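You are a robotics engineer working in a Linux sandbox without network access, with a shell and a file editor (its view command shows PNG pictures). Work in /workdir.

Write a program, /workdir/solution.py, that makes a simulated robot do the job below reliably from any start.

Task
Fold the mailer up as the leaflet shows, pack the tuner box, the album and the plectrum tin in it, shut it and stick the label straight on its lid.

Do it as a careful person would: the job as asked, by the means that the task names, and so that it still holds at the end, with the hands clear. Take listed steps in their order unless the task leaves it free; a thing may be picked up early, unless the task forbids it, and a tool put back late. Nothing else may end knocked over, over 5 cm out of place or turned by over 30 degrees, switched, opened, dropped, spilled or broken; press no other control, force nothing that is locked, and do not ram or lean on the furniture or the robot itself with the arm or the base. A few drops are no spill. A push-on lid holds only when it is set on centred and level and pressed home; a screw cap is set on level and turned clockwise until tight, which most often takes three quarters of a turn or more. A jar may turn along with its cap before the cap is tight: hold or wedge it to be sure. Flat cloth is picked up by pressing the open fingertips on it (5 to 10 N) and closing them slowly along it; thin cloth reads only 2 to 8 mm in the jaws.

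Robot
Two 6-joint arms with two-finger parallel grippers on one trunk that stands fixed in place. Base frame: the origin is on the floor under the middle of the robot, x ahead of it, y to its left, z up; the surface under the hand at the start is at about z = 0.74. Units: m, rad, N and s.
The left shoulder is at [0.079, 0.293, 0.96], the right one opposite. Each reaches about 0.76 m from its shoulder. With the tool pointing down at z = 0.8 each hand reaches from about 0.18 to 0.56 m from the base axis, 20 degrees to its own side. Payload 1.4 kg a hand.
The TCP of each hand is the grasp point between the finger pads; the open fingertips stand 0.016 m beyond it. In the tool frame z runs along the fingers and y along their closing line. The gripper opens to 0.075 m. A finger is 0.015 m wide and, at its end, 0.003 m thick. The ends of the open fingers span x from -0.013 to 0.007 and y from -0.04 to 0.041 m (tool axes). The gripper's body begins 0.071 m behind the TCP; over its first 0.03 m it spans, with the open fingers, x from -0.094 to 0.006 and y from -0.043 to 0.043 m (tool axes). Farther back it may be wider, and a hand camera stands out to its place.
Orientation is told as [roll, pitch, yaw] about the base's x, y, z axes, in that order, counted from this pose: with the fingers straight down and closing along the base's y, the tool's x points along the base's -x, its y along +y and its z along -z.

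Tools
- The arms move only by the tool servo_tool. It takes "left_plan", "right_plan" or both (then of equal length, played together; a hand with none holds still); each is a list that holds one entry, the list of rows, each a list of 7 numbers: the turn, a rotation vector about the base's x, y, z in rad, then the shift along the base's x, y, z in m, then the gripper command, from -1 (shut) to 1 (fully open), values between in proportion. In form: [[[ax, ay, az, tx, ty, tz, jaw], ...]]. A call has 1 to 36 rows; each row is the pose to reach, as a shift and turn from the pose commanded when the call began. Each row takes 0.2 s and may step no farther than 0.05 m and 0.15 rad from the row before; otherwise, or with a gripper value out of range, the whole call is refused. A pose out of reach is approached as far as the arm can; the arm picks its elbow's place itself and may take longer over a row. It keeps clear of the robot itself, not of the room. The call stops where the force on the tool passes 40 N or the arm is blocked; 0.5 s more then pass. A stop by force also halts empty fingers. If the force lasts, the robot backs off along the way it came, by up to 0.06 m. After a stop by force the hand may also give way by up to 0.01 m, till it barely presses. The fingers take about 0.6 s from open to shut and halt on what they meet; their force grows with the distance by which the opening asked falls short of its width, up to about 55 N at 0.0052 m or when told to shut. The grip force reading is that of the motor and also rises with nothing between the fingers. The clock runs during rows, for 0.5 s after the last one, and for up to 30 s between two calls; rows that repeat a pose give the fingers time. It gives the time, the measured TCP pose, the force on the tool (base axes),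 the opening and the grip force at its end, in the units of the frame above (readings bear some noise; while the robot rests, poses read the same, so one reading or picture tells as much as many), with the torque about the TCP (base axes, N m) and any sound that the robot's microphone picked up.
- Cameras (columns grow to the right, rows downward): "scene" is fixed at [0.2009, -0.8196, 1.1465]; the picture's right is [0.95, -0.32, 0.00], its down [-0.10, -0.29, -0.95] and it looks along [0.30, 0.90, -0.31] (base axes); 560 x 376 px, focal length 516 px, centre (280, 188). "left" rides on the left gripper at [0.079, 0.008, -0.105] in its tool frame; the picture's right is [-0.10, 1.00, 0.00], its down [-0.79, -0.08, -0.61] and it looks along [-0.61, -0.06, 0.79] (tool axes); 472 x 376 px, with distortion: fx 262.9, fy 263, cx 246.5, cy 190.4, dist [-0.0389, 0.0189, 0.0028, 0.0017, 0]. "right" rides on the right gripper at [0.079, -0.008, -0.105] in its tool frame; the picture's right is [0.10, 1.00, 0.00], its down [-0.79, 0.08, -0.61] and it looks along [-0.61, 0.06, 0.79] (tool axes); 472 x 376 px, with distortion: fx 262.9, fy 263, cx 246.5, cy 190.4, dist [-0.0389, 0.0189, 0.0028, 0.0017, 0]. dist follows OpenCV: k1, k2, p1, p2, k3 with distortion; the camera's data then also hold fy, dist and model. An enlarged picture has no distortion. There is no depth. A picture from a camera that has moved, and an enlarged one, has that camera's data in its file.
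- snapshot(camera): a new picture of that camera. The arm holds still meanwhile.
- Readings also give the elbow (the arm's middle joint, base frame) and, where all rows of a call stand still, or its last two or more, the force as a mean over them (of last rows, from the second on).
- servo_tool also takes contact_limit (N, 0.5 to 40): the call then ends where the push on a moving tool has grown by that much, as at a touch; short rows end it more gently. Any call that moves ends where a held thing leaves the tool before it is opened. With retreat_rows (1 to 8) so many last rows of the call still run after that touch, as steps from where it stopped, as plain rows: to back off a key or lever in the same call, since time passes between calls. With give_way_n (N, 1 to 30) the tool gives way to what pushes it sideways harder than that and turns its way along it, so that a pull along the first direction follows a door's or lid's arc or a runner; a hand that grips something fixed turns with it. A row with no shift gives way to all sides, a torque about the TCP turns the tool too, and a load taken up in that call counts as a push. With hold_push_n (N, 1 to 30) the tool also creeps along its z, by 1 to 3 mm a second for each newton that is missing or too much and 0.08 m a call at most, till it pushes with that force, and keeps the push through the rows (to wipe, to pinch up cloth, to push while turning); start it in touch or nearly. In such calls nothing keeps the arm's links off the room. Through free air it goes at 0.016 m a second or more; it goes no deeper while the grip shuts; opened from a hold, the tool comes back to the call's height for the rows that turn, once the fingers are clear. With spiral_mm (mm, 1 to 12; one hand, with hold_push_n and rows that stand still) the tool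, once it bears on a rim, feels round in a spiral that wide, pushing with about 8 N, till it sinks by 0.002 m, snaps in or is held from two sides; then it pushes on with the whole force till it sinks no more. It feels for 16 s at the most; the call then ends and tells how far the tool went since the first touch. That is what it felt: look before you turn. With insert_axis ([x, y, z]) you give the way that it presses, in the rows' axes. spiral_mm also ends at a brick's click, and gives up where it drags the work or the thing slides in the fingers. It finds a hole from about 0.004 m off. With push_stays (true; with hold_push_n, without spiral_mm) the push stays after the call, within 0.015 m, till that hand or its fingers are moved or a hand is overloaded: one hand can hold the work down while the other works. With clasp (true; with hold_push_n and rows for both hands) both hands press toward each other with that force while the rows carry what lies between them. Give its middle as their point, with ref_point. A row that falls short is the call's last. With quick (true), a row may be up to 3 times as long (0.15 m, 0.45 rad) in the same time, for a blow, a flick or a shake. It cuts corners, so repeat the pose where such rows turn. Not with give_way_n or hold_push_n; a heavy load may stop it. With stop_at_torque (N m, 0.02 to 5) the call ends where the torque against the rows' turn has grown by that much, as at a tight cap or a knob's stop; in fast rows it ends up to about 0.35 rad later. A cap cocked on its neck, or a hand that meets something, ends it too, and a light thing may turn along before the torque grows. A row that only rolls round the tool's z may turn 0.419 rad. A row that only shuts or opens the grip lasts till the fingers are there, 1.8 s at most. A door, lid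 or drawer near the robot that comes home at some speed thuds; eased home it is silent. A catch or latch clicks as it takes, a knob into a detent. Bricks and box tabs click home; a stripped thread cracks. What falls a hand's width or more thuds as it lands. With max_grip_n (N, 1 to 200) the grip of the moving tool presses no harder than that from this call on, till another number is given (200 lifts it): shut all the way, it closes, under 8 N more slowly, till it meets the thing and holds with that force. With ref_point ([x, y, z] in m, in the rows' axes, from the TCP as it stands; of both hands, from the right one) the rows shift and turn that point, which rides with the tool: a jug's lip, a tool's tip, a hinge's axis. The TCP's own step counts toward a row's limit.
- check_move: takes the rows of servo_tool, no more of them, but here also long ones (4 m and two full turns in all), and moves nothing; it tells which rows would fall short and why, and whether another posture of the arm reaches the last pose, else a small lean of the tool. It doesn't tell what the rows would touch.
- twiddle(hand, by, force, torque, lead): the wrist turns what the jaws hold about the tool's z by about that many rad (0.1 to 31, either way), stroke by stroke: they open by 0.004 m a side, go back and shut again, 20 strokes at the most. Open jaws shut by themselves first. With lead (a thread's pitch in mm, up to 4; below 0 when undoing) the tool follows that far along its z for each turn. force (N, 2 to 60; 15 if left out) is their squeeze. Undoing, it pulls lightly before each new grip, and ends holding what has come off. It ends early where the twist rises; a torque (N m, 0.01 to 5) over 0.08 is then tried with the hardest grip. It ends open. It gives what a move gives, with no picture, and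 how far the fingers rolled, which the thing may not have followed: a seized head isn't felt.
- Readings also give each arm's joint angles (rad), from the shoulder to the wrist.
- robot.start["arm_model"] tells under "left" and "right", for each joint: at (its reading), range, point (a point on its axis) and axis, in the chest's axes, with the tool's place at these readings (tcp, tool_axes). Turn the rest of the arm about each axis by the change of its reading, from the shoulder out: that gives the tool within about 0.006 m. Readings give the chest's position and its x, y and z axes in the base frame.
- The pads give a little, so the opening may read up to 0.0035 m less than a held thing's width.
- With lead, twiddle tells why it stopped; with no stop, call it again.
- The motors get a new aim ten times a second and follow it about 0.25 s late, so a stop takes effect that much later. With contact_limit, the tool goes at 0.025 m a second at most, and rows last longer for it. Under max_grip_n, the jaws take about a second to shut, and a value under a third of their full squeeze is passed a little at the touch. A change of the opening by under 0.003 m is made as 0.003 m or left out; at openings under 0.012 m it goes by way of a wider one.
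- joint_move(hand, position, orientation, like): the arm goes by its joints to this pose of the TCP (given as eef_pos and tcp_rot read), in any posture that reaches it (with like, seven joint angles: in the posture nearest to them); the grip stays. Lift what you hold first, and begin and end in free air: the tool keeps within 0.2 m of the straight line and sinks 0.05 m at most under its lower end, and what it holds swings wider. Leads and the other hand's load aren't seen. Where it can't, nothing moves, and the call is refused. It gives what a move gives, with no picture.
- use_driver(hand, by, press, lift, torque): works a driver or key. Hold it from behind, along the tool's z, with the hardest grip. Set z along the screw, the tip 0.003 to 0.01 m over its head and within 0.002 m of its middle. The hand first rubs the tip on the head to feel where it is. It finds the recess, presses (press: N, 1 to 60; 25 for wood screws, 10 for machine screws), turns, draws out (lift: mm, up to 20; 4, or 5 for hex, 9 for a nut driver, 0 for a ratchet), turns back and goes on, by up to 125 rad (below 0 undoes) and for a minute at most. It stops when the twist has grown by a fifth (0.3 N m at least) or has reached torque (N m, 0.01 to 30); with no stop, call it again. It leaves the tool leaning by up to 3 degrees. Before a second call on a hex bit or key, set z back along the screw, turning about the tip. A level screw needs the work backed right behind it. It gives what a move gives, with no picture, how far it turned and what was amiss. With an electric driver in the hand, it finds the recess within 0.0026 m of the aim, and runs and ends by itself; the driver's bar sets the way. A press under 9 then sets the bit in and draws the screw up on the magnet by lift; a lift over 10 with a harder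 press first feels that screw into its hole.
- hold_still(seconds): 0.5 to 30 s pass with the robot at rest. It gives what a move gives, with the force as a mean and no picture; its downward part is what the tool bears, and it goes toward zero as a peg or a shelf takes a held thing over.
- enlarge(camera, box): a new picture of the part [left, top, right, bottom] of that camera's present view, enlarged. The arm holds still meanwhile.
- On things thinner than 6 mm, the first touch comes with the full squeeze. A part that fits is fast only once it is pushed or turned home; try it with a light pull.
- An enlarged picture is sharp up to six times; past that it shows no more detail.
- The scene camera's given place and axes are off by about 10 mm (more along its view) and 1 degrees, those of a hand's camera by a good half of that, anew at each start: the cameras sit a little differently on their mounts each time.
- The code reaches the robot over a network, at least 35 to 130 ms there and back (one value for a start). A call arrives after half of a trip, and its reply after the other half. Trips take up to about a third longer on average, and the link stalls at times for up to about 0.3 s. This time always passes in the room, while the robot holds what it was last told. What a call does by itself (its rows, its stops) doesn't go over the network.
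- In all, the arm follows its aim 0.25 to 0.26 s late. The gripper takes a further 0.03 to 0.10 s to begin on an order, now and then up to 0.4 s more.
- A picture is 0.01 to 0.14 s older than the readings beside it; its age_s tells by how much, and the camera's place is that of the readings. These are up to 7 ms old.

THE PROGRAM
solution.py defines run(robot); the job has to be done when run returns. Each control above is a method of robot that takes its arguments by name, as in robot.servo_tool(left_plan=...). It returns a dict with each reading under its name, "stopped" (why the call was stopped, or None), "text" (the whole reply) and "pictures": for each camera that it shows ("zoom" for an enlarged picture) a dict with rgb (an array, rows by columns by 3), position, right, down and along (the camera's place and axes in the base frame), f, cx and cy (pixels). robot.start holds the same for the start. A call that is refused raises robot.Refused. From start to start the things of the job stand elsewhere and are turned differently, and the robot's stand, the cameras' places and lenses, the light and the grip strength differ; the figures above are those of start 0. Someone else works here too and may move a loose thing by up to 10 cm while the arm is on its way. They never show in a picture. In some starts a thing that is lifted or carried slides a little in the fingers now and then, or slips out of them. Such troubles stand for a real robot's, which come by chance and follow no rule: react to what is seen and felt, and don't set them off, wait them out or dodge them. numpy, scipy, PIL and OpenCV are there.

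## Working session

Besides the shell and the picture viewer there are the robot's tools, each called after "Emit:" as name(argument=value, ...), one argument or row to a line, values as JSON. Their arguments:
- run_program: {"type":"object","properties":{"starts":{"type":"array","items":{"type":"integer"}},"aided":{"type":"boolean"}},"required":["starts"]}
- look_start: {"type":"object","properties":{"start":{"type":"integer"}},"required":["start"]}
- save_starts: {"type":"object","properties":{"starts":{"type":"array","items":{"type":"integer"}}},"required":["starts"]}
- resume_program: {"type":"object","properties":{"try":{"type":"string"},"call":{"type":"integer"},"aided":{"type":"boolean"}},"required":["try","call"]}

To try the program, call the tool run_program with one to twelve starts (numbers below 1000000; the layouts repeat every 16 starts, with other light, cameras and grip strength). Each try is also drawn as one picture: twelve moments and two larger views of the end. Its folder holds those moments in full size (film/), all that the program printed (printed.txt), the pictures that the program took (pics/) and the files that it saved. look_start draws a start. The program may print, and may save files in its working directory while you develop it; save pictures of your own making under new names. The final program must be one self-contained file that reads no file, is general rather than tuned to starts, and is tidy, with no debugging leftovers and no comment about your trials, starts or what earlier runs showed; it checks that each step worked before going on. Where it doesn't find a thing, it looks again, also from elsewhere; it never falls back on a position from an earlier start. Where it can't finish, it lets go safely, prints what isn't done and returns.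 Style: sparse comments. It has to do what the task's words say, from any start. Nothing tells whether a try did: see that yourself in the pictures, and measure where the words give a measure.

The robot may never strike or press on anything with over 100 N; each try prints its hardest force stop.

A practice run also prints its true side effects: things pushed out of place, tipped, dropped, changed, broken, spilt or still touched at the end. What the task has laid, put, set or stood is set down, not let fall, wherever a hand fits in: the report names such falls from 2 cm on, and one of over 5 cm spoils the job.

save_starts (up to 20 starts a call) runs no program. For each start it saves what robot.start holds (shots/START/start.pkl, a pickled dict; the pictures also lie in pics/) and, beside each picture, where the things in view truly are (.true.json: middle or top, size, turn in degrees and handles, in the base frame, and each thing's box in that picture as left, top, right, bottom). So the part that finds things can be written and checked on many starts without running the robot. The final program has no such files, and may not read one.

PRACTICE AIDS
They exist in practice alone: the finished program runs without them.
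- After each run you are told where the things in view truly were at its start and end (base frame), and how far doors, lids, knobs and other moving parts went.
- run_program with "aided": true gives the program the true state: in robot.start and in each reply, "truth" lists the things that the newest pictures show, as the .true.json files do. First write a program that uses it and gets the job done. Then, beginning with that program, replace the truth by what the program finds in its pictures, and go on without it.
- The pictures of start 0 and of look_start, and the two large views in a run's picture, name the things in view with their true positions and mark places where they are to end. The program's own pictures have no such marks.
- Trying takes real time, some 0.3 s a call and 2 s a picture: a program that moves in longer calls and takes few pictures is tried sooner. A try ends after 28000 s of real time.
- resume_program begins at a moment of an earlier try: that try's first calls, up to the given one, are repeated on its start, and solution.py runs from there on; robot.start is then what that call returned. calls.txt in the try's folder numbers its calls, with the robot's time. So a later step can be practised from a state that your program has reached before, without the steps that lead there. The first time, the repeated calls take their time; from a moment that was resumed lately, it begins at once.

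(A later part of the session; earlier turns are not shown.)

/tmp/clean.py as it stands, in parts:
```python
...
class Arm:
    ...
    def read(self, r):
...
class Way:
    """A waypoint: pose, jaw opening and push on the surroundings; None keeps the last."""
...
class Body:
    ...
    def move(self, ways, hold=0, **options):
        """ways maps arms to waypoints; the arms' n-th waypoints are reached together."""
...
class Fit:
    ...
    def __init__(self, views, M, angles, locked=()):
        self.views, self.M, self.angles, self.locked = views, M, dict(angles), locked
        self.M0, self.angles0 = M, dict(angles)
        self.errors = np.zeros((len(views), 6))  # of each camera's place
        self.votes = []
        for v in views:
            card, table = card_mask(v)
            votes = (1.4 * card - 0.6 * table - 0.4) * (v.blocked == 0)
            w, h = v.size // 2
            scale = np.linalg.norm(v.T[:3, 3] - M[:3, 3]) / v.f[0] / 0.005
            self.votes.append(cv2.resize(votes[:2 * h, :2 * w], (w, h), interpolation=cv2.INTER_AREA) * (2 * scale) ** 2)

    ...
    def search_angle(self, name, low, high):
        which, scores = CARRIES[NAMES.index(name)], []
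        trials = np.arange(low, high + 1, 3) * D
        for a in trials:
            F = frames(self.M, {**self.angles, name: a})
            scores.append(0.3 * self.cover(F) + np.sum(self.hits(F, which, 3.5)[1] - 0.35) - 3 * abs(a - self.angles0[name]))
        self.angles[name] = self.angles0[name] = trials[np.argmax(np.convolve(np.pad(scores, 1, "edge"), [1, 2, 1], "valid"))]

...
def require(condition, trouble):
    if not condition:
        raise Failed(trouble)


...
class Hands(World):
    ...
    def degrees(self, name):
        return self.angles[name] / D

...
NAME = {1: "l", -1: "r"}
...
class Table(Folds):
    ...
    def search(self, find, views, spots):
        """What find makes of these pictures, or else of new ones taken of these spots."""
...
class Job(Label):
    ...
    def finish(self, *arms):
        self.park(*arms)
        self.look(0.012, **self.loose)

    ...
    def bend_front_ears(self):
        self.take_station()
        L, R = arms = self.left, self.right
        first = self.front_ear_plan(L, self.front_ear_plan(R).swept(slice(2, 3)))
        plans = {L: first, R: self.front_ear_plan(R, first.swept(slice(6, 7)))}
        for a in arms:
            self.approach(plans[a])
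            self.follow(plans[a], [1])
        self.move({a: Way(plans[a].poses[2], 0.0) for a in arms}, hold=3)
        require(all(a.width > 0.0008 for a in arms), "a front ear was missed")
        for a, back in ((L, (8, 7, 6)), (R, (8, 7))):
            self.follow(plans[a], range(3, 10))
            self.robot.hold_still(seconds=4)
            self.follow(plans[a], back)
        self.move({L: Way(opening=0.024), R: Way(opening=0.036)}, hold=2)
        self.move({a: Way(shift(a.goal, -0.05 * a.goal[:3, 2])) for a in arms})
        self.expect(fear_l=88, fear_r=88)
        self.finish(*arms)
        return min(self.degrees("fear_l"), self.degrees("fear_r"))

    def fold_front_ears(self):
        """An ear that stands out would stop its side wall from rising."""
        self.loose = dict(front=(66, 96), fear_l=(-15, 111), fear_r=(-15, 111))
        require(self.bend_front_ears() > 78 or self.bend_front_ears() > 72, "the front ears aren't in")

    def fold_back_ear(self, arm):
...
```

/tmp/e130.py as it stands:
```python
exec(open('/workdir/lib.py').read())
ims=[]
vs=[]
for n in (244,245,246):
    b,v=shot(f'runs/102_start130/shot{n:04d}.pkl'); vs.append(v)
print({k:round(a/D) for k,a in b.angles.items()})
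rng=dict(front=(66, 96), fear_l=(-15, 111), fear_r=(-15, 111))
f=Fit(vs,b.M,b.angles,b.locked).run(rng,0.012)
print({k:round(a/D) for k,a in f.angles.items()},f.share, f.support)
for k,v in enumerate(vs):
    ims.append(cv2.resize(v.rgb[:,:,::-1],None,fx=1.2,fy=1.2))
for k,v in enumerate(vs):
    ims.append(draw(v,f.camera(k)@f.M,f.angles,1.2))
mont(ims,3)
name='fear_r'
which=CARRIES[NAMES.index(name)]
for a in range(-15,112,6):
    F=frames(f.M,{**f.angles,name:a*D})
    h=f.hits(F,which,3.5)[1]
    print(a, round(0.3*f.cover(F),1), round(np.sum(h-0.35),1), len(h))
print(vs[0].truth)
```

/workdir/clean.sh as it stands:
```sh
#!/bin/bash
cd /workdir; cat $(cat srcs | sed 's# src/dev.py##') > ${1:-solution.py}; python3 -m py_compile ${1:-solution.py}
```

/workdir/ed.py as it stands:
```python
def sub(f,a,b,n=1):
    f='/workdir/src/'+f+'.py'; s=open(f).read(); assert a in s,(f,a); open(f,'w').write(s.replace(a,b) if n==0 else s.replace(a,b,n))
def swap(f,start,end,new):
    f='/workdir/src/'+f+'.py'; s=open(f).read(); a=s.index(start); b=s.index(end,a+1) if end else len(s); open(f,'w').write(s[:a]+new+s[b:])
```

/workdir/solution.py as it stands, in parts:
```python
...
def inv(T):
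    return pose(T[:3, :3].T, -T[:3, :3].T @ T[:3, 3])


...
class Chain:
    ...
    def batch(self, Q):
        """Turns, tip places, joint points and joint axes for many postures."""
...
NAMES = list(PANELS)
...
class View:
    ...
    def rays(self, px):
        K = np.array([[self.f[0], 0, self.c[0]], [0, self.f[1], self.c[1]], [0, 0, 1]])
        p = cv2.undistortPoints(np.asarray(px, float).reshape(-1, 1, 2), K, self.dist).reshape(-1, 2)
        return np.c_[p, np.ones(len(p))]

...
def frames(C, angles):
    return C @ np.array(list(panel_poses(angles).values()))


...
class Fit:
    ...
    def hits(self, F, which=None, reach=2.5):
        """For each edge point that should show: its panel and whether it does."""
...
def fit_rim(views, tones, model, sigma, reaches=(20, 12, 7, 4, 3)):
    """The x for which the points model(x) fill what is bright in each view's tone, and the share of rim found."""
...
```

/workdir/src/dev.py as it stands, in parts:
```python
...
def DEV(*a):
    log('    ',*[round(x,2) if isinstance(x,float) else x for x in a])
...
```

```bash
cd /workdir; cp -r src /tmp/src_102; python3 - <<'E'
exec(open('/workdir/ed.py').read())
sub('fit','''        self.M0, self.angles0 = M, dict(angles)
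''','''        self.M0, self.angles0, self.expected = M, dict(angles), dict(angles)
''')
sub('fit','3 * abs(a - self.angles0[name])','3 * abs(a - self.expected[name])')
sub('job','''        self.move({L: Way(opening=0.024), R: Way(opening=0.036)}, hold=2)
''','''        self.loose.update({"fear_" + NAME[a.side]: (36, 111) for a in arms if a.width > 0.0008})
        self.move({L: Way(opening=0.024), R: Way(opening=0.036)}, hold=2)
''')
sub('job','''        self.finish(*arms)
        return min(self.degrees("fear_l"), self.degrees("fear_r"))
''','''        self.finish(*arms)

    def front_ears(self):
        return min(self.degrees("fear_l"), self.degrees("fear_r"))
''')
sub('job','''        require(self.bend_front_ears() > 78 or self.bend_front_ears() > 72, "the front ears aren't in")
''','''        for enough in (72, 72 if self.failures else 78):
            if self.front_ears() <= enough:
                self.bend_front_ears()
        require(self.front_ears() > 72, "the front ears aren't in")
''')
E
python3 /tmp/e130.py | head -3 | cut -c1-330; ./clean.sh /tmp/clean.py; python3 -m pyflakes /tmp/clean.py; python3 - <<'E'
import re,ast,collections
s=open('/tmp/clean.py').read()
t=ast.parse(s)
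names=collections.Counter(re.findall(r'[A-Za-z_]\w*',s))
for n in ast.walk(t):
    if isinstance(n,(ast.FunctionDef,ast.ClassDef)) and names[n.name]<2: print('unused def',n.name)
    if isinstance(n,ast.Name) and isinstance(n.ctx,ast.Store) and names[n.id]<2: print('unused name',n.id)
    if isinstance(n,ast.Attribute) and isinstance(n.ctx,ast.Store) and names[n.attr]<2: print('unused attr',n.attr)
print(len(s.splitlines()))
for i,l in enumerate(s.splitlines()):
    if re.search(r'print\(|open\(|pickle|truth|DEV|log\(|import ',l): print(i,l[:150])
E
grep -n "#" /tmp/clean.py | cut -c1-200
```

```text
{'floor': 0, 'front': 86, 'back': 88, 'lid': 0, 'tuck': 0, 'outer_l': 0, 'top_l': 1, 'inner_l': 1, 'fear_l': 88, 'bear_l': -14, 'wing_l': 1, 'outer_r': 0, 'top_r': 0, 'inner_r': -1, 'fear_r': 88, 'bear_r': -14, 'wing_r': 0}
{'floor': 0, 'front': 84, 'back': 80, 'lid': -2, 'tuck': 1, 'outer_l': 0, 'top_l': 1, 'inner_l': 0, 'fear_l': 83, 'bear_l': -14, 'wing_l': 0, 'outer_r': 1, 'top_r': 0, 'inner_r': -1, 'fear_r': 88, 'bear_r': -14, 'wing_r': 0} 0.8368657675016057 {'floor': np.float64(0.8114035087719298), 'front': np.float64(0.8738317757009346), 'ba
-15 3519.8 -22.5 90
unused def rays
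unused attr support
2565
0 import re
2 import numpy as np
3 import cv2
4 from scipy.spatial.transform import Rotation as Rot
5 from scipy.optimize import least_squares
1037     r, g, b = np.moveaxis(np.log(view.im + 4), 2, 0)
1957     def footprint(self, name):
1962         u, v = self.footprint(name)
1969         beside = [self.footprint(n)[1].max() + ITEMS[name][0] / 2 + 0.006 for n in self.items if n != name and self.packed(n) and not level]
2562             print("Stopped because %s. Not done: %s." % (trouble, ", ".join(s[0] for s in steps[k:])))
2564     print("The mailer is packed, shut and labelled.")
95:LAG = np.array([0.006, 0.028, 0.019, 0.025, 0.021, 0.020])  # rad a joint trails by friction
96:KP = np.array([80.0, 80.0, 80.0, 10.0, 10.0, 10.0])  # N m / rad
97:SAG = np.array([0, 0, 0.14, 0.33, 0.06, 0]) * D  # rad / N m
98:FLEX = np.array([0.12, 0.1, 0.08, 0.25, 0.4, 0]) * D  # rad / N m under a push
102:MOTOR = 1.8  # how far the wrist's motor stands out, in lengths of its bracket
137:        self.zero = np.zeros(6)  # joint zero errors
138:        self.mount = np.zeros(6)  # camera mount error
139:        self.lead = np.zeros(6)  # how far each joint's friction is taken up, -1 to 1
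141:        self.lever = np.zeros(3)  # where on the hand the push acts
654:        self.errors = np.zeros((len(views), 6))  # of each camera's place
960:NIP = 0.012  # how much of the label's length is between the fingers
1173:        self.M = None  # the mailer's floor on the table
1175:        self.locked = set()  # the hinges that can no longer move
1176:        self.loose = {}  # the ranges of the hinges that the present step may move
1328:PARK = np.array([17, -24, 92, 82, 76, -86]) * D  # high to the side, with the camera on the work
1329:HOLD = 20.0  # N with which a hand holds the mailer down
1341:        self.fixed = NOTHING  # points of the label feeder
1343:        self.carrier = None  # the arm that holds an item
1344:        self.peeled = False  # whether the right hand holds the label
1345:        self.pinches = 0  # how often it has reached for it
1346:        self.failures = 0  # how often the present step has failed
1472:STEADY = 12.0  # N with which the mailer is held down by its front wall
1473:FRONT = 87  # degrees; leaning in, the front wall would be in the way of the inner side walls
1656:            # While the edge rides on the finger, a flat finger lifts the whole wall; a steep one would only curl it.
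1689:            give = ramp(a, [0, 18, 54, 90, 126], [-0.003, 0.01, 0.01, 0.006, 0])  # the lid yields to the push
1738:        else:  # a lid that hangs forward has to be pressed down until it springs against the hand
1753:STATION = np.array([0.365, 0.008, -4 * D])  # where the mailer suits both arms best
1754:GRIP = 25.0  # N on the things to be packed
1755:DRAG = 10.0  # N with which each hand presses on the blank to slide it
1980:            # The hand leans away from the upright lid, which its wrist would meet.
1989:ROOT = pose(np.c_[Z, -X, -Y], [0, 0, 0])  # the pinched label in the hand: x along it, z out of its face
1990:SAG_HELD = 0.2  # rad by which its far end hangs down
1991:LID = 0.0655  # height of the shut lid
1992:FIELD = np.array([0.002, -0.02])  # where on the lid the leaflet has the label
2014:        # This slanting view tells the label's direction well, but not its distance.
2347:            if arm.width > 0.012:  # the tabs drag on the floor
python3.13: No module named pyflakes
```

```bash
cd /workdir; grep -n "def rays" -B2 -A8 src/*.py; grep -n "support\|\.doubt\b" src/*.py | cut -c1-200; python3 - <<'E'
import re,ast,collections
s=open('/tmp/clean.py').read()
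t=ast.parse(s)
loads=collections.Counter(); stores=collections.Counter()
for n in ast.walk(t):
    if isinstance(n,ast.Attribute): (loads if isinstance(n.ctx,ast.Load) else stores)[n.attr]+=1
print('attrs stored never loaded',[a for a in stores if not loads[a]])
gl=set()
for n in t.body:
    if isinstance(n,(ast.FunctionDef,ast.ClassDef)): gl.add(n.name)
    for m in ([] if isinstance(n,(ast.FunctionDef,ast.ClassDef)) else ast.walk(n)):
        if isinstance(m,ast.Name) and isinstance(m.ctx,ast.Store): gl.add(m.id)
        if isinstance(m,ast.alias): gl.add((m.asname or m.name).split('.')[0])
nl=collections.Counter(n.id for n in ast.walk(t) if isinstance(n,ast.Name) and isinstance(n.ctx,ast.Load))
print('globals never loaded',[g for g in gl if not nl[g]])
import builtins
def walkf(f,outer):
    loc={a.arg for n in ast.walk(f) if isinstance(n,ast.arguments) for a in n.args+n.kwonlyargs+[x for x in (n.vararg,n.kwarg) if x]}
    st={n.id for n in ast.walk(f) if isinstance(n,ast.Name) and isinstance(n.ctx,ast.Store)}|{n.name for n in ast.walk(f) if isinstance(n,(ast.FunctionDef,ast.ExceptHandler)) and n.name and n is not f}
    ld={n.id for n in ast.walk(f) if isinstance(n,ast.Name) and isinstance(n.ctx,ast.Load)}
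    und=ld-loc-st-gl-set(dir(builtins))
    if und: print('UNDEFINED',f.name,und)
    un=(st|loc)-ld-{'_','self'}
    if un: print('unused local',f.name,un)
meths=set()
for n in t.body:
    if isinstance(n,ast.FunctionDef): walkf(n,gl)
    if isinstance(n,ast.ClassDef):
        for m in n.body:
            if isinstance(m,ast.FunctionDef):
                walkf(m,gl); meths.add(m.name)
                if not loads[m.name] and not m.name.startswith('__'): print('unused method',n.name,m.name)
selfl={n.attr for n in ast.walk(t) if isinstance(n,ast.Attribute) and isinstance(n.value,ast.Name) and n.value.id=='self' and isinstance(n.ctx,ast.Load)}
print('self attrs undefined',selfl-meths-set(stores))
print(max(len(l) for l in s.splitlines()), sum(len(l)>160 for l in s.splitlines()))
E
head -30 /tmp/clean.py
```

```text
src/vision.py-112-        return p * self.f + self.c
src/vision.py-113-
src/vision.py:114:    def rays(self, px):
src/vision.py-115-        K = np.array([[self.f[0], 0, self.c[0]], [0, self.f[1], self.c[1]], [0, 0, 1]])
src/vision.py-116-        p = cv2.undistortPoints(np.asarray(px, float).reshape(-1, 1, 2), K, self.dist).reshape(-1, 2)
src/vision.py-117-        return np.c_[p, np.ones(len(p))]
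src/vision.py-118-
src/vision.py-119-    def sample(self, im, px):
src/vision.py-120-        px = np.asarray(px, np.float32)
src/vision.py-121-        grid = px if px.ndim == 3 else px[None]
src/vision.py-122-        out = cv2.remap(im, grid[..., 0], grid[..., 1], cv2.INTER_LINEAR, borderMode=cv2.BORDER_REPLICATE)
src/dev.py:133:        ' '.join('%s %d/%s(%.1f)'%(n,round(a/D),_seen.get(n),f.support[n]) for n,a in f.angles.items() if n in k or abs(a/D-_seen.get(n,a/D))>4))
src/fit.py:98:        self.doubt = dict(zip(NAMES, np.sqrt(np.diag(np.linalg.inv(H)))[3:]))
src/fit.py:101:        self.support = {m: ok[panel == k].sum() / (np.sum(panel == k) + 3) for k, m in enumerate(NAMES)}
attrs stored never loaded ['force', 'doubt', 'support']
globals never loaded ['run']
unused method View rays
unused local motor_angles {'R'}
unused local find_item {'share'}
self attrs undefined set()
171 7
import re

import numpy as np
import cv2
from scipy.spatial.transform import Rotation as Rot
from scipy.optimize import least_squares

X, Y, Z = np.eye(3)
DOWN = np.diag([-1.0, 1.0, -1.0])
D = np.pi / 180


def rv(v):
    return cv2.Rodrigues(np.asarray(v, float))[0]


def logr(R):
    return Rot.from_matrix(R).as_rotvec()


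def unit(v):
    v = np.asarray(v, float)
    return v / np.linalg.norm(v)


def pose(R, p):
    T = np.eye(4)
    T[:3, :3], T[:3, 3] = R, p
    return T
```

```bash
cd /workdir; grep -n "\.force\b" src/*.py | cut -c1-220; grep -n "def motor_angles" -A14 src/*.py; grep -n "def find_item" -A32 src/things.py; awk 'length>160{print FILENAME": "FNR": "$0}' src/{base,motion,vision,fit,plan,things,world,hands,folds,table,label,job,main}.py
```

```text
src/dev.py:80:    log(b.robot.n,tag,a.name[0],'goal',f(a.goal),'at',f(a.at),'rot',(M[:3,:3].T@logr(a.at[:3,:3]@a.goal[:3,:3].T)/D).round(1),'F',(M[:3,:3].T@a.force).round(1),'w',a.width,changed(b))
src/dev.py:112:            a=b.arms[h]; print(b.robot.n,h[0],'goal',f(a.goal),'at',f(a.at),'cmd',f(a.cmd),'push',g(a.push),'F',g(a.force),'w',a.width,'q',(a.q/D).round(1),{k:v for k,v in tangles(b.robot.truth).items() if
src/motion.py:72:        self.force = np.array(r[self.name + "_ft_force"])
src/plan.py:77:def motor_angles(arm, Q, push):
src/plan.py-78-    R, t, joints, axes = arm.chain.batch(Q)
src/plan.py-79-    return Q - arm.zero + np.cross(axes, t[:, None] - joints) @ push / KP
src/plan.py-80-
src/plan.py-81-
src/plan.py-82-def aim_errors(arm, aim, q):
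src/plan.py-83-    """Weighted shortfalls of one waypoint at q and at small steps from it."""
src/plan.py-84-    Q = q + np.vstack([np.zeros(6), 1e-4 * np.eye(6)])
src/plan.py-85-    R, t, joints, _ = arm.chain.batch(Q)
src/plan.py-86-    motor = motor_angles(arm, Q, aim.push)
src/plan.py-87-    out = [(t + R @ aim.on - aim.at) * aim.firm / 0.001]
src/plan.py-88-    out += [(R @ a - b) * w if np.ndim(b) else ((R @ a)[:, 2:] - b) * w for a, b, w in aim.leans]
src/plan.py-89-    out.append(np.maximum(np.maximum(arm.chain.lo - motor, motor - arm.chain.hi) + 0.09, 0) * 60)
src/plan.py-90-    out.append(np.maximum(Q[:, 2:3] - 2.65, 0) * 15 + np.maximum(0.95 - np.minimum(Q, motor)[:, 2:3], 0) * 25)
src/plan.py-91-    lowest = TABLE + (np.minimum(-0.25 * aim.corners[:, 2] - 0.006, 0.014) if aim.touch else aim.room)
142:def find_item(views, name, where, level=0.0):
143-    """An item within the cells `where`; None if the pictures don't show it."""
144-    a, b, h = ITEMS[name]
145-    tones = [colour(v, name) for v in views]
146-    votes = merged(views, tones, level + 0.7 * h) * where
147-    score, T = match([(votes, (a, b), 0, 2.2), (votes, (a + 0.03, b + 0.03), 0, -2.2)], range(0, 180, 15))
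148-    T[2, 3] += level
149-    edges = np.vstack([np.c_[rectangle(a, b), np.full(len(rectangle(a, b)), z)] for z in (0, h)])
150-    x, share = fit_rim(views, [100 * cv2.GaussianBlur(t, (0, 0), 1) for t in tones], lambda x: app(on_table(T, x), edges), (0.01, 0.01, 0.4))
151-    return Block(on_table(T, x), ITEMS[name]) if score > 0.55 else None
152-
153-
154-def fit_label(views, T):
155-    """The label's pose near T, and the share of its rim that shows."""
156-    rim = np.c_[rectangle(*LABEL), np.zeros(len(rectangle(*LABEL)))]
157-    x, share = fit_rim(views, [v.im[..., 2] for v in views], lambda x: app(shift(on_table(T, x), x[3] * Z), rim), (0.01, 0.01, 0.2, 0.002))
158-    return shift(on_table(T, x), x[3] * Z), share
159-
160-
161-def find_label(views):
162-    """The label's pose on the feeder, x leading away from its free end; None if the pictures don't show it."""
163-    tones = [paper(v) for v in views]
164-    white = merged(views, tones, FEEDER[2]) * (GRID[..., 0] > 0.33)
165-    dark = merged(views, [((v.im[..., 0] < 1.25 * v.im[..., 2] + 6) & (t == 0)).astype(np.float32) for v, t in zip(views, tones)], FEEDER[2])
166-    score, T = match([(white, LABEL, 0, 1), (dark, FEEDER[:2], 0.026, 2), (dark, LABEL, 0, -1)], range(-60, 61, 6))
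167-    return fit_label(views, shift(T, FEEDER[2] * Z))[0] if score > 1.1 else None
168-
169-
170-def bare_table(views):
171-    """The cells in which some camera sees the table or the card on it."""
172-    bare = np.zeros(GRID.shape[:2], bool)
173-    for v in views:
174-        card, table = card_mask(v)
src/plan.py: 62:                      + [a + (b - a) * k + r * BALL for a, b, r in rods for k in np.linspace(0, 1, int(np.linalg.norm(b - a) / 0.04) + 2)] + [joints[0, 3] + 0.06 * BALL])
src/folds.py: 155:             choices.append([aim(now, 0.045, 0.06), aim(now, 0.045), aim(now, 0), aim((now + 94) / 2, 0, force=4), aim(94, 0, force=5), aim(88, 0.06), aim(88, 0.06, 0.06)])
src/folds.py: 193:             for b, r, tilt, spare, force in ((26, 41, 24, 0.016, 3), (38, 36, 25, 0.016, 3), (50, 31, 27, 0.016, 4), (63, 27, 30, 0.012, 5), (76, 24, 28, 0.006, 6),
src/folds.py: 194:                                              (90, 23, 23, 0.003, 7), (103, 23, 19, 0.002, 7), (115, 23, 16, 0.002, 7), (119, 33, 14, 0.001, 6), (124, 44, 11, 0, 4),
src/folds.py: 225:         keys += [(142, 0.06, 0.058, 0.029, 0.033, 2), (148, 0.064, 0.038, 0.029, 0.031, 0), (162, 0.064, 0.038, 0.019, 0.0205, 0), (95, 0.064, 0.15, 0.05, 0.07, 0)]
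src/folds.py: 259:         return self.cage_plan(arm, [(0, now, 24, 0, 40, 0, 0, 0), (2, max(now, 86), 24, 0, 38, 0, 3, 0), (3, 105, 27, 0, 36, 0, 4, 0), (2, 122, 30, 0, 32, 0, 4, 0),
src/table.py: 174:         cost = np.linalg.norm(GRID - here[:2], axis=-1) + 3 * np.abs(reach - np.clip(reach, 0.26, 0.45)) + 3 * np.maximum(0.39 - arm.side * GRID[..., 1], 0) + ~free
```

```bash
cd /workdir; python3 - <<'E'
exec(open('/workdir/ed.py').read())
sub('vision','''    def rays(self, px):
        K = np.array([[self.f[0], 0, self.c[0]], [0, self.f[1], self.c[1]], [0, 0, 1]])
        p = cv2.undistortPoints(np.asarray(px, float).reshape(-1, 1, 2), K, self.dist).reshape(-1, 2)
        return np.c_[p, np.ones(len(p))]

''','')
sub('fit','''        self.doubt = dict(zip(NAMES, np.sqrt(np.diag(np.linalg.inv(H)))[3:]))
        panel, ok = self.hits(frames(self.M, self.angles))
''','''        ok = self.hits(frames(self.M, self.angles))[1]
''')
sub('fit','''        self.support = {m: ok[panel == k].sum() / (np.sum(panel == k) + 3) for k, m in enumerate(NAMES)}
''','')
sub('motion','''        self.force = np.array(r[self.name + "_ft_force"])
''','')
sub('plan','''    R, t, joints, axes = arm.chain.batch(Q)
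    return Q - arm.zero''','''    _, t, joints, axes = arm.chain.batch(Q)
    return Q - arm.zero''')
sub('things','''    x, share = fit_rim(views, [100 *''','''    x, _ = fit_rim(views, [100 *''')
s=open('src/dev.py').read()
s=s.replace("f.support[n]","0").replace("a.force","np.array(b.reply[a.name+'_ft_force'])")
open('src/dev.py','w').write(s)
E
grep -n "force" src/motion.py | head -20; grep -n "self.reply" src/*.py | head; grep -n "getattr" src/*.py | grep -v dev.py; python3 /tmp/e130.py 2>&1 | head -3 | cut -c1-330; ./clean.sh; cp solution.py keep_103_clean.py; grep -c . solution.py
```

```text
149:        """Plays rows of commands; after a stop by force it takes them up again that many times."""
170:            stop = re.search(r"row (\d+).*(left the tool|force on the tool)", self.reply["stopped"] or "")
178:                return self.play({h: part[done:] for h, part in rows.items()}, again=again - ("force" in stop[2]), **options)
src/motion.py:145:        self.reply = robot.start
src/motion.py:161:                self.reply = self.robot.servo_tool(**plans, **options)
src/motion.py:166:            self.clicks += self.reply["text"].count("click")
src/motion.py:168:                arm.read(self.reply)
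src/motion.py:169:            short = re.findall(r"(left|right) hand out of reach.*?\(row (\d+):.*?short by ([\d.]+) m", self.reply["text"])
src/motion.py:170:            stop = re.search(r"row (\d+).*(left the tool|force on the tool)", self.reply["stopped"] or "")
src/motion.py:179:            if self.reply["stopped"]:
src/motion.py:240:            self.reply = self.robot.joint_move(hand=arm.name, position=self.reply[arm.name + "_eef_pos"], orientation=self.reply[arm.name + "_tcp_rot"],
src/motion.py:241:                                               like=self.reply[arm.name + "_joint angles"])
src/motion.py:244:        arm.read(self.reply)
{'floor': 0, 'front': 86, 'back': 88, 'lid': 0, 'tuck': 0, 'outer_l': 0, 'top_l': 1, 'inner_l': 1, 'fear_l': 88, 'bear_l': -14, 'wing_l': 1, 'outer_r': 0, 'top_r': 0, 'inner_r': -1, 'fear_r': 88, 'bear_r': -14, 'wing_r': 0}
Traceback (most recent call last):
  File "/tmp/e130.py", line 9, in <module>
2190
```

```bash
cd /workdir; sed -i 's/, f.support)/)/' /tmp/e130.py; python3 /tmp/e130.py 2>&1 | head -2 | cut -c1-330; python3 - <<'E'
import ast,numpy as np
t=ast.parse(open('/workdir/solution.py').read())
stores={n.attr for n in ast.walk(t) if isinstance(n,ast.Attribute) and isinstance(n.ctx,ast.Store)}|{n.name for n in ast.walk(t) if isinstance(n,ast.FunctionDef)}
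known=set(dir(np.ndarray))|set(dir(dict))|set(dir(list))|set(dir(str))|set(dir(set))
def root(n):
    while isinstance(n,ast.Attribute): n=n.value
    return n.id if isinstance(n,ast.Name) else None
print({n.attr for n in ast.walk(t) if isinstance(n,ast.Attribute) and isinstance(n.ctx,ast.Load) and root(n) not in('np','cv2','re','Rot')}-stores-known)
E
cat src/dev.py | grep -n "^def \|^class \|^[A-Za-z_.]* *=" | cut -c1-160; cat exp/all.py
```

```text
{'floor': 0, 'front': 86, 'back': 88, 'lid': 0, 'tuck': 0, 'outer_l': 0, 'top_l': 1, 'inner_l': 1, 'fear_l': 88, 'bear_l': -14, 'wing_l': 1, 'outer_r': 0, 'top_r': 0, 'inner_r': -1, 'fear_r': 88, 'bear_r': -14, 'wing_r': 0}
{'floor': 0, 'front': 84, 'back': 80, 'lid': -2, 'tuck': 1, 'outer_l': 0, 'top_l': 1, 'inner_l': 0, 'fear_l': 83, 'bear_l': -14, 'wing_l': 0, 'outer_r': 1, 'top_r': 0, 'inner_r': -1, 'fear_r': 88, 'bear_r': -14, 'wing_r': 0} 0.8368657675016057
{'servo_tool', 'fun', 'Refused', 'jac', 'joint_move', 'snapshot', 'start', 'as_matrix', 'enlarge', 'as_rotvec', 'hold_still', 'x'}
5:_f=[]
6:def log(*a):
9:SHORT={'front wall':'front','back wall':'back','lid':'lid','tuck flap':'tuck'}
13:def tangles(truth):
18:def truthM(t):
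21:class Tap:
38:def plain(o):
43:def state_of(b):
49:def restore(d,robot=None,cls=None):
67:def begin(robot):
70:def save(b,name):
72:def tshow(b,tag=''):
75:_last={}
76:def changed(b):
78:def mshow(b,a,tag=''):
81:def zoom(b,P,w=0.2,tag=''):
84:def gauge(b,truth=None):
87:def cheat(b,truth=None):
97:def peek(b,P=(0.02,0,0.07),w=0.75,tag=''):
100:_send=Body.send; _t=[]
101:def boxpos(b):
106:def _traced(b,rows,**o):
114:Body.send=_traced
116:def steps(b,p,keys,tag,**o):
121:_look=World.look; _seen={}
122:_pic=World.picture
123:def _picture(b,*a):
127:World.picture=_picture
128:def _logged_look(b,*a,**k):
135:World.look=_logged_look
137:def tcheck(b):
144:def where(M): return '(%.3f %.3f %.0f)'%(M[0,3],M[1,3],yaw_of(M)/D)
147:VERB=False
148:def DEV(*a):
150:_plan=Hands.plan
151:def _logged_plan(b,arm,choices,smooth):
156:Hands.plan=_logged_plan
157:_route=route
158:def route(arm,*a):
162:_sight=Hands.sight; _refine=Fit.refine; _fits=[]
163:def _logged_refine(f,*a,**k):
165:Fit.refine=_logged_refine
166:def _logged_sight(b,arm):
170:Hands.sight=_logged_sight
171:_init=Failed.__init__
172:def _failed(e,*a): log('  FAILED:',*a); Exception.__init__(e,*a)
173:Failed.__init__=_failed
174:_held=Label.see_held_label
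175:def _logged_held(b,arm,root,sag):
177:Label.see_held_label=_logged_held
178:def truth_line(b):
187:def drive(robot,last=99,tries=None):
199:_attempt=Job.attempt
200:def _traced_attempt(b,step,*args):
206:Job.attempt=_traced_attempt
207:_follow=Hands.follow
208:def _split_follow(b,plan,keys,*a,**k):
215:Hands.follow=_split_follow
def run(robot):
    drive(robot)
```

```bash
cd /workdir; sed -n 21,37p src/dev.py; sed -n 178,216p src/dev.py
```

```text
class Tap:
    def __init__(s,robot,n=0): s.r=robot; s.n=n; s.start=robot.start; s.Refused=robot.Refused; s.truth=robot.start.get('truth'); s.b=None; s.keep=True; s.time=0
    def __getattr__(s,k):
        f=getattr(s.r,k)
        def g(**kw):
            try: r=f(**kw)
            except s.Refused as e:
                log('  !! refused after call',s.n,k,str(e)[:300]); raise
            s.n+=1
            s.truth=r.get('truth',s.truth); s.time=r.get('time_s',s.time)
            if r.get('stopped'): log('  !! call',s.n,'stopped:',str(r['stopped'])[:150])
            for l in r['text'].split('\n'):
                if any(w in l.lower() for w in('sound','heard','click','thud','out of reach','leant','short','would meet')) and k!='check_move': log('  !! call',s.n,l[:200])
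            if r.get('pictures') and s.keep and k in('snapshot','enlarge'):
                pickle.dump(dict(n=s.n,kw=kw,pic=next(iter(r['pictures'].values())),truth=r.get('truth'),state=state_of(s.b) if s.b else None),open('shot%04d.pkl'%s.n,'wb'))
            return r
        return g
def truth_line(b):
    t={x['name']:x for x in b.robot.truth or []}; o=[]
    if 'mailer' in t:
        T=truthM(b.robot.truth); o.append(where(T))
        for n in (*ITEMS,'label'):
            if n in t:
                p=app(inv(T),t[n]['centre'])*1000
                if np.abs(p[:2]).max()<130: o.append('%s %s %.0f/%s'%(n[:5],p.round().astype(int),(t[n]['yaw']-yaw_of(T)/D+90)%180-90,t[n].get('tilt')))
    return ' '.join(o)
def drive(robot,last=99,tries=None):
    b=begin(robot); b.__dict__.setdefault('k',0); steps=b.steps()
    while b.k<min(len(steps),last+1):
        what,step,*args=steps[b.k]
        if tries==1:
            try: b.loose={}; trouble=step(*args)
            except Failed as e: trouble=e
        else: trouble=b.attempt(step,*args)
        if b.k==0 and robot.start.get('truth'): b.G=b.M@inv(truthM(robot.start['truth']))
        if trouble: log('STOPPED at',b.k,what,trouble); print('STOPPED at',b.k,what,trouble); b.picture('scene'); return b
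        b.k+=1; pickle.dump(state_of(b),open('s%02d.state'%b.k,'wb')); log('== %d %s | call %d t %.0f |'%(b.k,what,b.robot.n,b.robot.time),truth_line(b))
    print('DONE',b.k); return b
_attempt=Job.attempt
def _traced_attempt(b,step,*args):
    def wrapped(*a):
        try: return step(*a)
        except (ArithmeticError,LookupError,ValueError):
            import traceback; log('  EXC',traceback.format_exc()); raise
    return _attempt(b,wrapped,*args)
Job.attempt=_traced_attempt
_follow=Hands.follow
def _split_follow(b,plan,keys,*a,**k):
    if keys==range(1,13) and b.failures>=2:
        for i in keys:
            _follow(b,plan,[i],*a,**k)
            if 4<=i<=9: b.zoom('scene',[b.spot(0.04,-0.05,0.12)],0.12)
        return True
    return _follow(b,plan,keys,*a,**k)
Hands.follow=_split_follow
```

Emit:
run_program(
  starts=[160,161,162,163,164,165,166,167,168,169,170,171],
  aided=false,
)

```text
start 160: the program ran to its end; ended at 1681 s after 771 calls; force stops 1, the hardest at 40 N; side effects: none; picture: runs/103_start160/film.png
truly, at the start (base frame, m): mailer middle [0.388, -0.068, 0.741], turned -99.0 degrees; tuner box middle [0.374, 0.299, 0.749], turned -35.0 degrees; mailer inside top [0.392, -0.068, 0.743], turned -99.0 degrees; album middle [0.529, 0.21, 0.748], turned -82.0 degrees; plectrum tin middle [0.264, 0.238, 0.748], turned -91.0 degrees; label middle [0.512, -0.298, 0.815], turned -105.0 degrees; mailer left front ear middle [0.314, 0.08, 0.742], turned to 0.0 degrees (shut 90.0, open 0.0); mailer left wall top middle [0.415, 0.105, 0.742], turned to 0.0 degrees (shut 90.0, open 0.0); mailer left inner wall middle [0.421, 0.139, 0.742], turned to 0.0 degrees (shut 90.0, open 0.0); mailer left outer wall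 middle [0.41, 0.071, 0.741], turned to 0.0 degrees (shut 90.0, open 0.0); mailer front wall middle [0.292, -0.053, 0.741], turned to 0.0 degrees (shut 90.0, open 0.0); mailer right front ear middle [0.272, -0.186, 0.741], turned to 0.0 degrees (shut 90.0, open 0.0); mailer left back ear middle [0.505, 0.05, 0.741], turned to 0.0 degrees (shut 90.0, open 0.0); mailer right outer wall middle [0.367, -0.206, 0.742], turned to 0.0 degrees (shut 90.0, open 0.0); mailer right wall top middle [0.361, -0.241, 0.742], turned to 0.0 degrees (shut 90.0, open 0.0); mailer back wall middle [0.485, -0.083, 0.741], turned to 0.0 degrees (shut 90.0, open 0.0)
truly, at the end (base frame, m): label middle [0.358, -0.013, 0.804], turned -93.0 degrees; mailer left wall top middle [0.366, 0.116, 0.804], turned to 93.4 degrees (shut 90.0, open 0.0); mailer right wall top middle [0.353, -0.094, 0.804], turned to 92.7 degrees (shut 90.0, open 0.0); mailer left lid wing middle [0.365, 0.107, 0.779], turned to 92.3 degrees (shut 90.0, open 0.0); mailer left outer wall middle [0.367, 0.119, 0.773], turned to 89.6 degrees (shut 90.0, open 0.0); mailer left inner wall middle [0.366, 0.112, 0.773], turned to 86.0 degrees (shut 90.0, open 0.0); mailer right lid wing middle [0.353, -0.084, 0.779], turned to 93.3 degrees (shut 90.0, open 0.0); mailer right outer wall middle [0.353, -0.097, 0.773], turned to 89.6 degrees (shut 90.0, open 0.0); mailer right inner wall middle [0.353, -0.09, 0.773], turned to 86.6 degrees (shut 90.0, open 0.0); mailer lid middle [0.36, 0.011, 0.802], turned to 90.8 degrees (shut 90.0, open 0.0); mailer front wall middle [0.293, 0.015, 0.773], turned to 89.2 degrees (shut 90.0, open 0.0); mailer tuck flap middle [0.296, 0.015, 0.772], turned to 88.8 degrees (shut 90.0, open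 0.0)
truly, parts that move: mailer left front ear turns from 90 (shut) to 0 (open) degrees: 0 at the start, -19.9 to 138.6 on the way, 89.6 at the end; mailer left wall top turns from 90 (shut) to 0 (open) degrees: 0 at the start, 0 to 97.6 on the way, 93.4 at the end; mailer left inner wall turns from 90 (shut) to 0 (open) degrees: 0 at the start, -0.1 to 102.4 on the way, 86 at the end; mailer left outer wall turns from 90 (shut) to 0 (open) degrees: 0 at the start, -0.1 to 90.4 on the way, 89.6 at the end; mailer front wall turns from 90 (shut) to 0 (open) degrees: 0 at the start, 0 to 144.9 on the way, 89.2 at the end; mailer right front ear turns from 90 (shut) to 0 (open) degrees: 0 at the start, -19.9 to 154.6 on the way, 89.6 at the end; mailer left back ear turns from 90 (shut) to 0 (open) degrees: 0 at the start, -27.8 to 149.2 on the way, 89.6 at the end; mailer right outer wall turns from 90 (shut) to 0 (open) degrees: 0 at the start, 0 to 90.4 on the way, 89.6 at the end
The mailer is packed, shut and labelled.

start 161: the program ran to its end; ended at 1767 s after 839 calls; force stops 2, the hardest at 40 N; side effects: none; picture: runs/103_start161/film.png
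truly, at the start (base frame, m): mailer middle [0.339, -0.125, 0.741], turned -73.0 degrees; tuner box middle [0.286, 0.179, 0.749], turned -4.0 degrees; mailer inside top [0.343, -0.124, 0.743], turned -73.0 degrees; album middle [0.552, 0.269, 0.748], turned 117.0 degrees; plectrum tin middle [0.441, 0.218, 0.748], turned -142.0 degrees; label middle [0.551, -0.38, 0.815], turned -62.0 degrees; mailer front wall middle [0.246, -0.153, 0.741], turned to 0.0 degrees (shut 90.0, open 0.0); mailer right front ear middle [0.285, -0.282, 0.741], turned to -0.0 degrees (shut 90.0, open 0.0); mailer right outer wall middle [0.379, -0.259, 0.741], turned to 0.0 degrees (shut 90.0, open 0.0); mailer left front ear middle [0.208, -0.023, 0.741], turned to -0.0 degrees (shut 90.0, open 0.0); mailer back wall middle [0.433, -0.097, 0.741], turned to -0.0 degrees (shut 90.0, open 0.0); mailer right wall top middle [0.389, -0.293, 0.741], turned to 0.0 degrees (shut 90.0, open 0.0); mailer left outer wall middle [0.3, 0.009, 0.741], turned to 0.0 degrees (shut 90.0, open 0.0); mailer right back ear middle [0.47, -0.227, 0.741], turned to 0.0 degrees (shut 90.0, open 0.0); mailer right inner wall middle [0.399, -0.325, 0.741], turned to 0.0 degrees (shut 90.0, open 0.0); mailer left wall top middle [0.29, 0.043, 0.741], turned to 0.0 degrees (shut 90.0, open 0.0)
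truly, at the end (base frame, m): mailer middle [0.312, -0.046, 0.741], turned -100.0 degrees; tuner box middle [0.291, -0.066, 0.752], turned -104.0 degrees; mailer inside top [0.316, -0.046, 0.743], turned -100.0 degrees; album middle [0.303, -0.083, 0.769], turned 82.0 degrees; plectrum tin middle [0.319, 0.001, 0.751], turned 80.0 degrees; label middle [0.551, -0.38, 0.815], turned -62.0 degrees; mailer tuck flap middle [0.356, -0.053, 0.941], turned to 76.8 degrees (shut 90.0, open 0.0); mailer right lid wing middle [0.341, -0.158, 0.872], turned to 68.7 degrees (shut 90.0, open 0.0); mailer left lid wing middle [0.374, 0.041, 0.872], turned to 91.9 degrees (shut 90.0, open 0.0); mailer lid middle [0.381, -0.057, 0.869], turned to -1.3 degrees (shut 90.0, open 0.0); mailer right wall top middle [0.294, -0.149, 0.804], turned to 91.9 degrees (shut 90.0, open 0.0); mailer left wall top middle [0.33, 0.058, 0.805], turned to 88.4 degrees (shut 90.0, open 0.0); mailer right outer wall middle [0.294, -0.152, 0.773], turned to 89.6 degrees (shut 90.0, open 0.0); mailer right inner wall middle [0.295, -0.145, 0.773], turned to 87.4 degrees (shut 90.0, open 0.0); mailer right front ear middle [0.258, -0.143, 0.772], turned to 89.6 degrees (shut 90.0, open 0.0); mailer right back ear middle [0.331, -0.155, 0.772], turned to 89.6 degrees (shut 90.0, open 0.0)
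truly, parts that move: mailer front wall turns from 90 (shut) to 0 (open) degrees: 0 at the start, 0 to 146.9 on the way, 88.9 at the end; mailer right front ear turns from 90 (shut) to 0 (open) degrees: -0 at the start, -25.3 to 153.1 on the way, 89.6 at the end; mailer right outer wall turns from 90 (shut) to 0 (open) degrees: 0 at the start, -0.1 to 93.7 on the way, 89.6 at the end; mailer left front ear turns from 90 (shut) to 0 (open) degrees: -0 at the start, -25.3 to 150.9 on the way, 89.6 at the end; mailer back wall turns from 90 (shut) to 0 (open) degrees: -0 at the start, -0 to 147.8 on the way, 89.3 at the end; mailer right wall top turns from 90 (shut) to 0 (open) degrees: 0 at the start, 0 to 98.5 on the way, 91.9 at the end; mailer left outer wall turns from 90 (shut) to 0 (open) degrees: 0 at the start, -0.1 to 90.4 on the way, 89.6 at the end; mailer right back ear turns from 90 (shut) to 0 (open) degrees: 0 at the start, -13.4 to 154.1 on the way, 89.6 at the end
Stopped because a wing of the lid doesn't stay folded. Not done: fold the right wing, shut the lid, stick the label on, smooth the label.

start 162: the program ran to its end; ended at 1527 s after 686 calls; force stops 0; side effects: none; picture: runs/103_start162/film.png
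truly, at the start (base frame, m): mailer middle [0.378, 0.014, 0.741], turned -82.0 degrees; tuner box middle [0.567, 0.339, 0.749], turned -69.0 degrees; mailer inside top [0.382, 0.014, 0.743], turned -82.0 degrees; album middle [0.435, 0.329, 0.748], turned 64.0 degrees; plectrum tin middle [0.343, 0.34, 0.748], turned -11.0 degrees; label middle [0.543, -0.262, 0.815], turned -94.0 degrees; mailer left inner wall middle [0.349, 0.221, 0.741], turned to 0.0 degrees (shut 90.0, open 0.0); mailer left wall top middle [0.353, 0.187, 0.741], turned to 0.0 degrees (shut 90.0, open 0.0); mailer left outer wall middle [0.358, 0.152, 0.741], turned to 0.0 degrees (shut 90.0, open 0.0); mailer left back ear middle [0.455, 0.161, 0.741], turned to 0.0 degrees (shut 90.0, open 0.0); mailer left front ear middle [0.263, 0.134, 0.741], turned to -0.0 degrees (shut 90.0, open 0.0); mailer left lid wing middle [0.555, 0.16, 0.741], turned to 0.0 degrees (shut 90.0, open 0.0); mailer right inner wall middle [0.407, -0.193, 0.741], turned to 0.0 degrees (shut 90.0, open 0.0); mailer back wall middle [0.475, 0.027, 0.741], turned to -0.0 degrees (shut 90.0, open 0.0); mailer front wall middle [0.281, 0.0, 0.741], turned to 0.0 degrees (shut 90.0, open 0.0); mailer right wall top middle [0.402, -0.159, 0.741], turned to 0.0 degrees (shut 90.0, open 0.0)
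truly, at the end (base frame, m): mailer middle [0.355, 0.002, 0.741], turned -100.0 degrees; label middle [0.354, -0.023, 0.804], turned -100.0 degrees; mailer left wall top middle [0.372, 0.106, 0.804], turned to 92.0 degrees (shut 90.0, open 0.0); mailer right wall top middle [0.337, -0.102, 0.804], turned to 91.7 degrees (shut 90.0, open 0.0); mailer left front ear middle [0.336, 0.112, 0.772], turned to 89.6 degrees (shut 90.0, open 0.0); mailer left lid wing middle [0.37, 0.097, 0.779], turned to 92.1 degrees (shut 90.0, open 0.0); mailer left outer wall middle [0.373, 0.109, 0.773], turned to 89.6 degrees (shut 90.0, open 0.0); mailer left inner wall middle [0.372, 0.102, 0.773], turned to 87.4 degrees (shut 90.0, open 0.0); mailer right lid wing middle [0.338, -0.092, 0.779], turned to 93.3 degrees (shut 90.0, open 0.0); mailer right outer wall middle [0.337, -0.105, 0.773], turned to 89.6 degrees (shut 90.0, open 0.0); mailer right inner wall middle [0.338, -0.098, 0.773], turned to 87.6 degrees (shut 90.0, open 0.0); mailer lid middle [0.355, 0.002, 0.802], turned to 90.8 degrees (shut 90.0, open 0.0); mailer front wall middle [0.289, 0.013, 0.773], turned to 89.2 degrees (shut 90.0, open 0.0); mailer tuck flap middle [0.292, 0.013, 0.772], turned to 88.8 degrees (shut 90.0, open 0.0)
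truly, parts that move: mailer left inner wall turns from 90 (shut) to 0 (open) degrees: 0 at the start, 0 to 110.6 on the way, 87.4 at the end; mailer left wall top turns from 90 (shut) to 0 (open) degrees: 0 at the start, 0 to 98 on the way, 92 at the end; mailer left outer wall turns from 90 (shut) to 0 (open) degrees: 0 at the start, -0.1 to 90.4 on the way, 89.6 at the end; mailer left back ear turns from 90 (shut) to 0 (open) degrees: 0 at the start, -27.8 to 152.2 on the way, 89.6 at the end; mailer left front ear turns from 90 (shut) to 0 (open) degrees: -0 at the start, -21.5 to 142.5 on the way, 89.6 at the end; mailer left lid wing turns from 90 (shut) to 0 (open) degrees: 0 at the start, -1.6 to 161.1 on the way, 92.1 at the end; mailer right inner wall turns from 90 (shut) to 0 (open) degrees: 0 at the start, 0 to 111.2 on the way, 87.6 at the end; mailer back wall turns from 90 (shut) to 0 (open) degrees: -0 at the start, -0 to 147.7 on the way, 91.2 at the end
The mailer is packed, shut and labelled.

start 163: the program ran to its end; ended at 1618 s after 776 calls; force stops 0; side effects: none; picture: runs/103_start163/film.png
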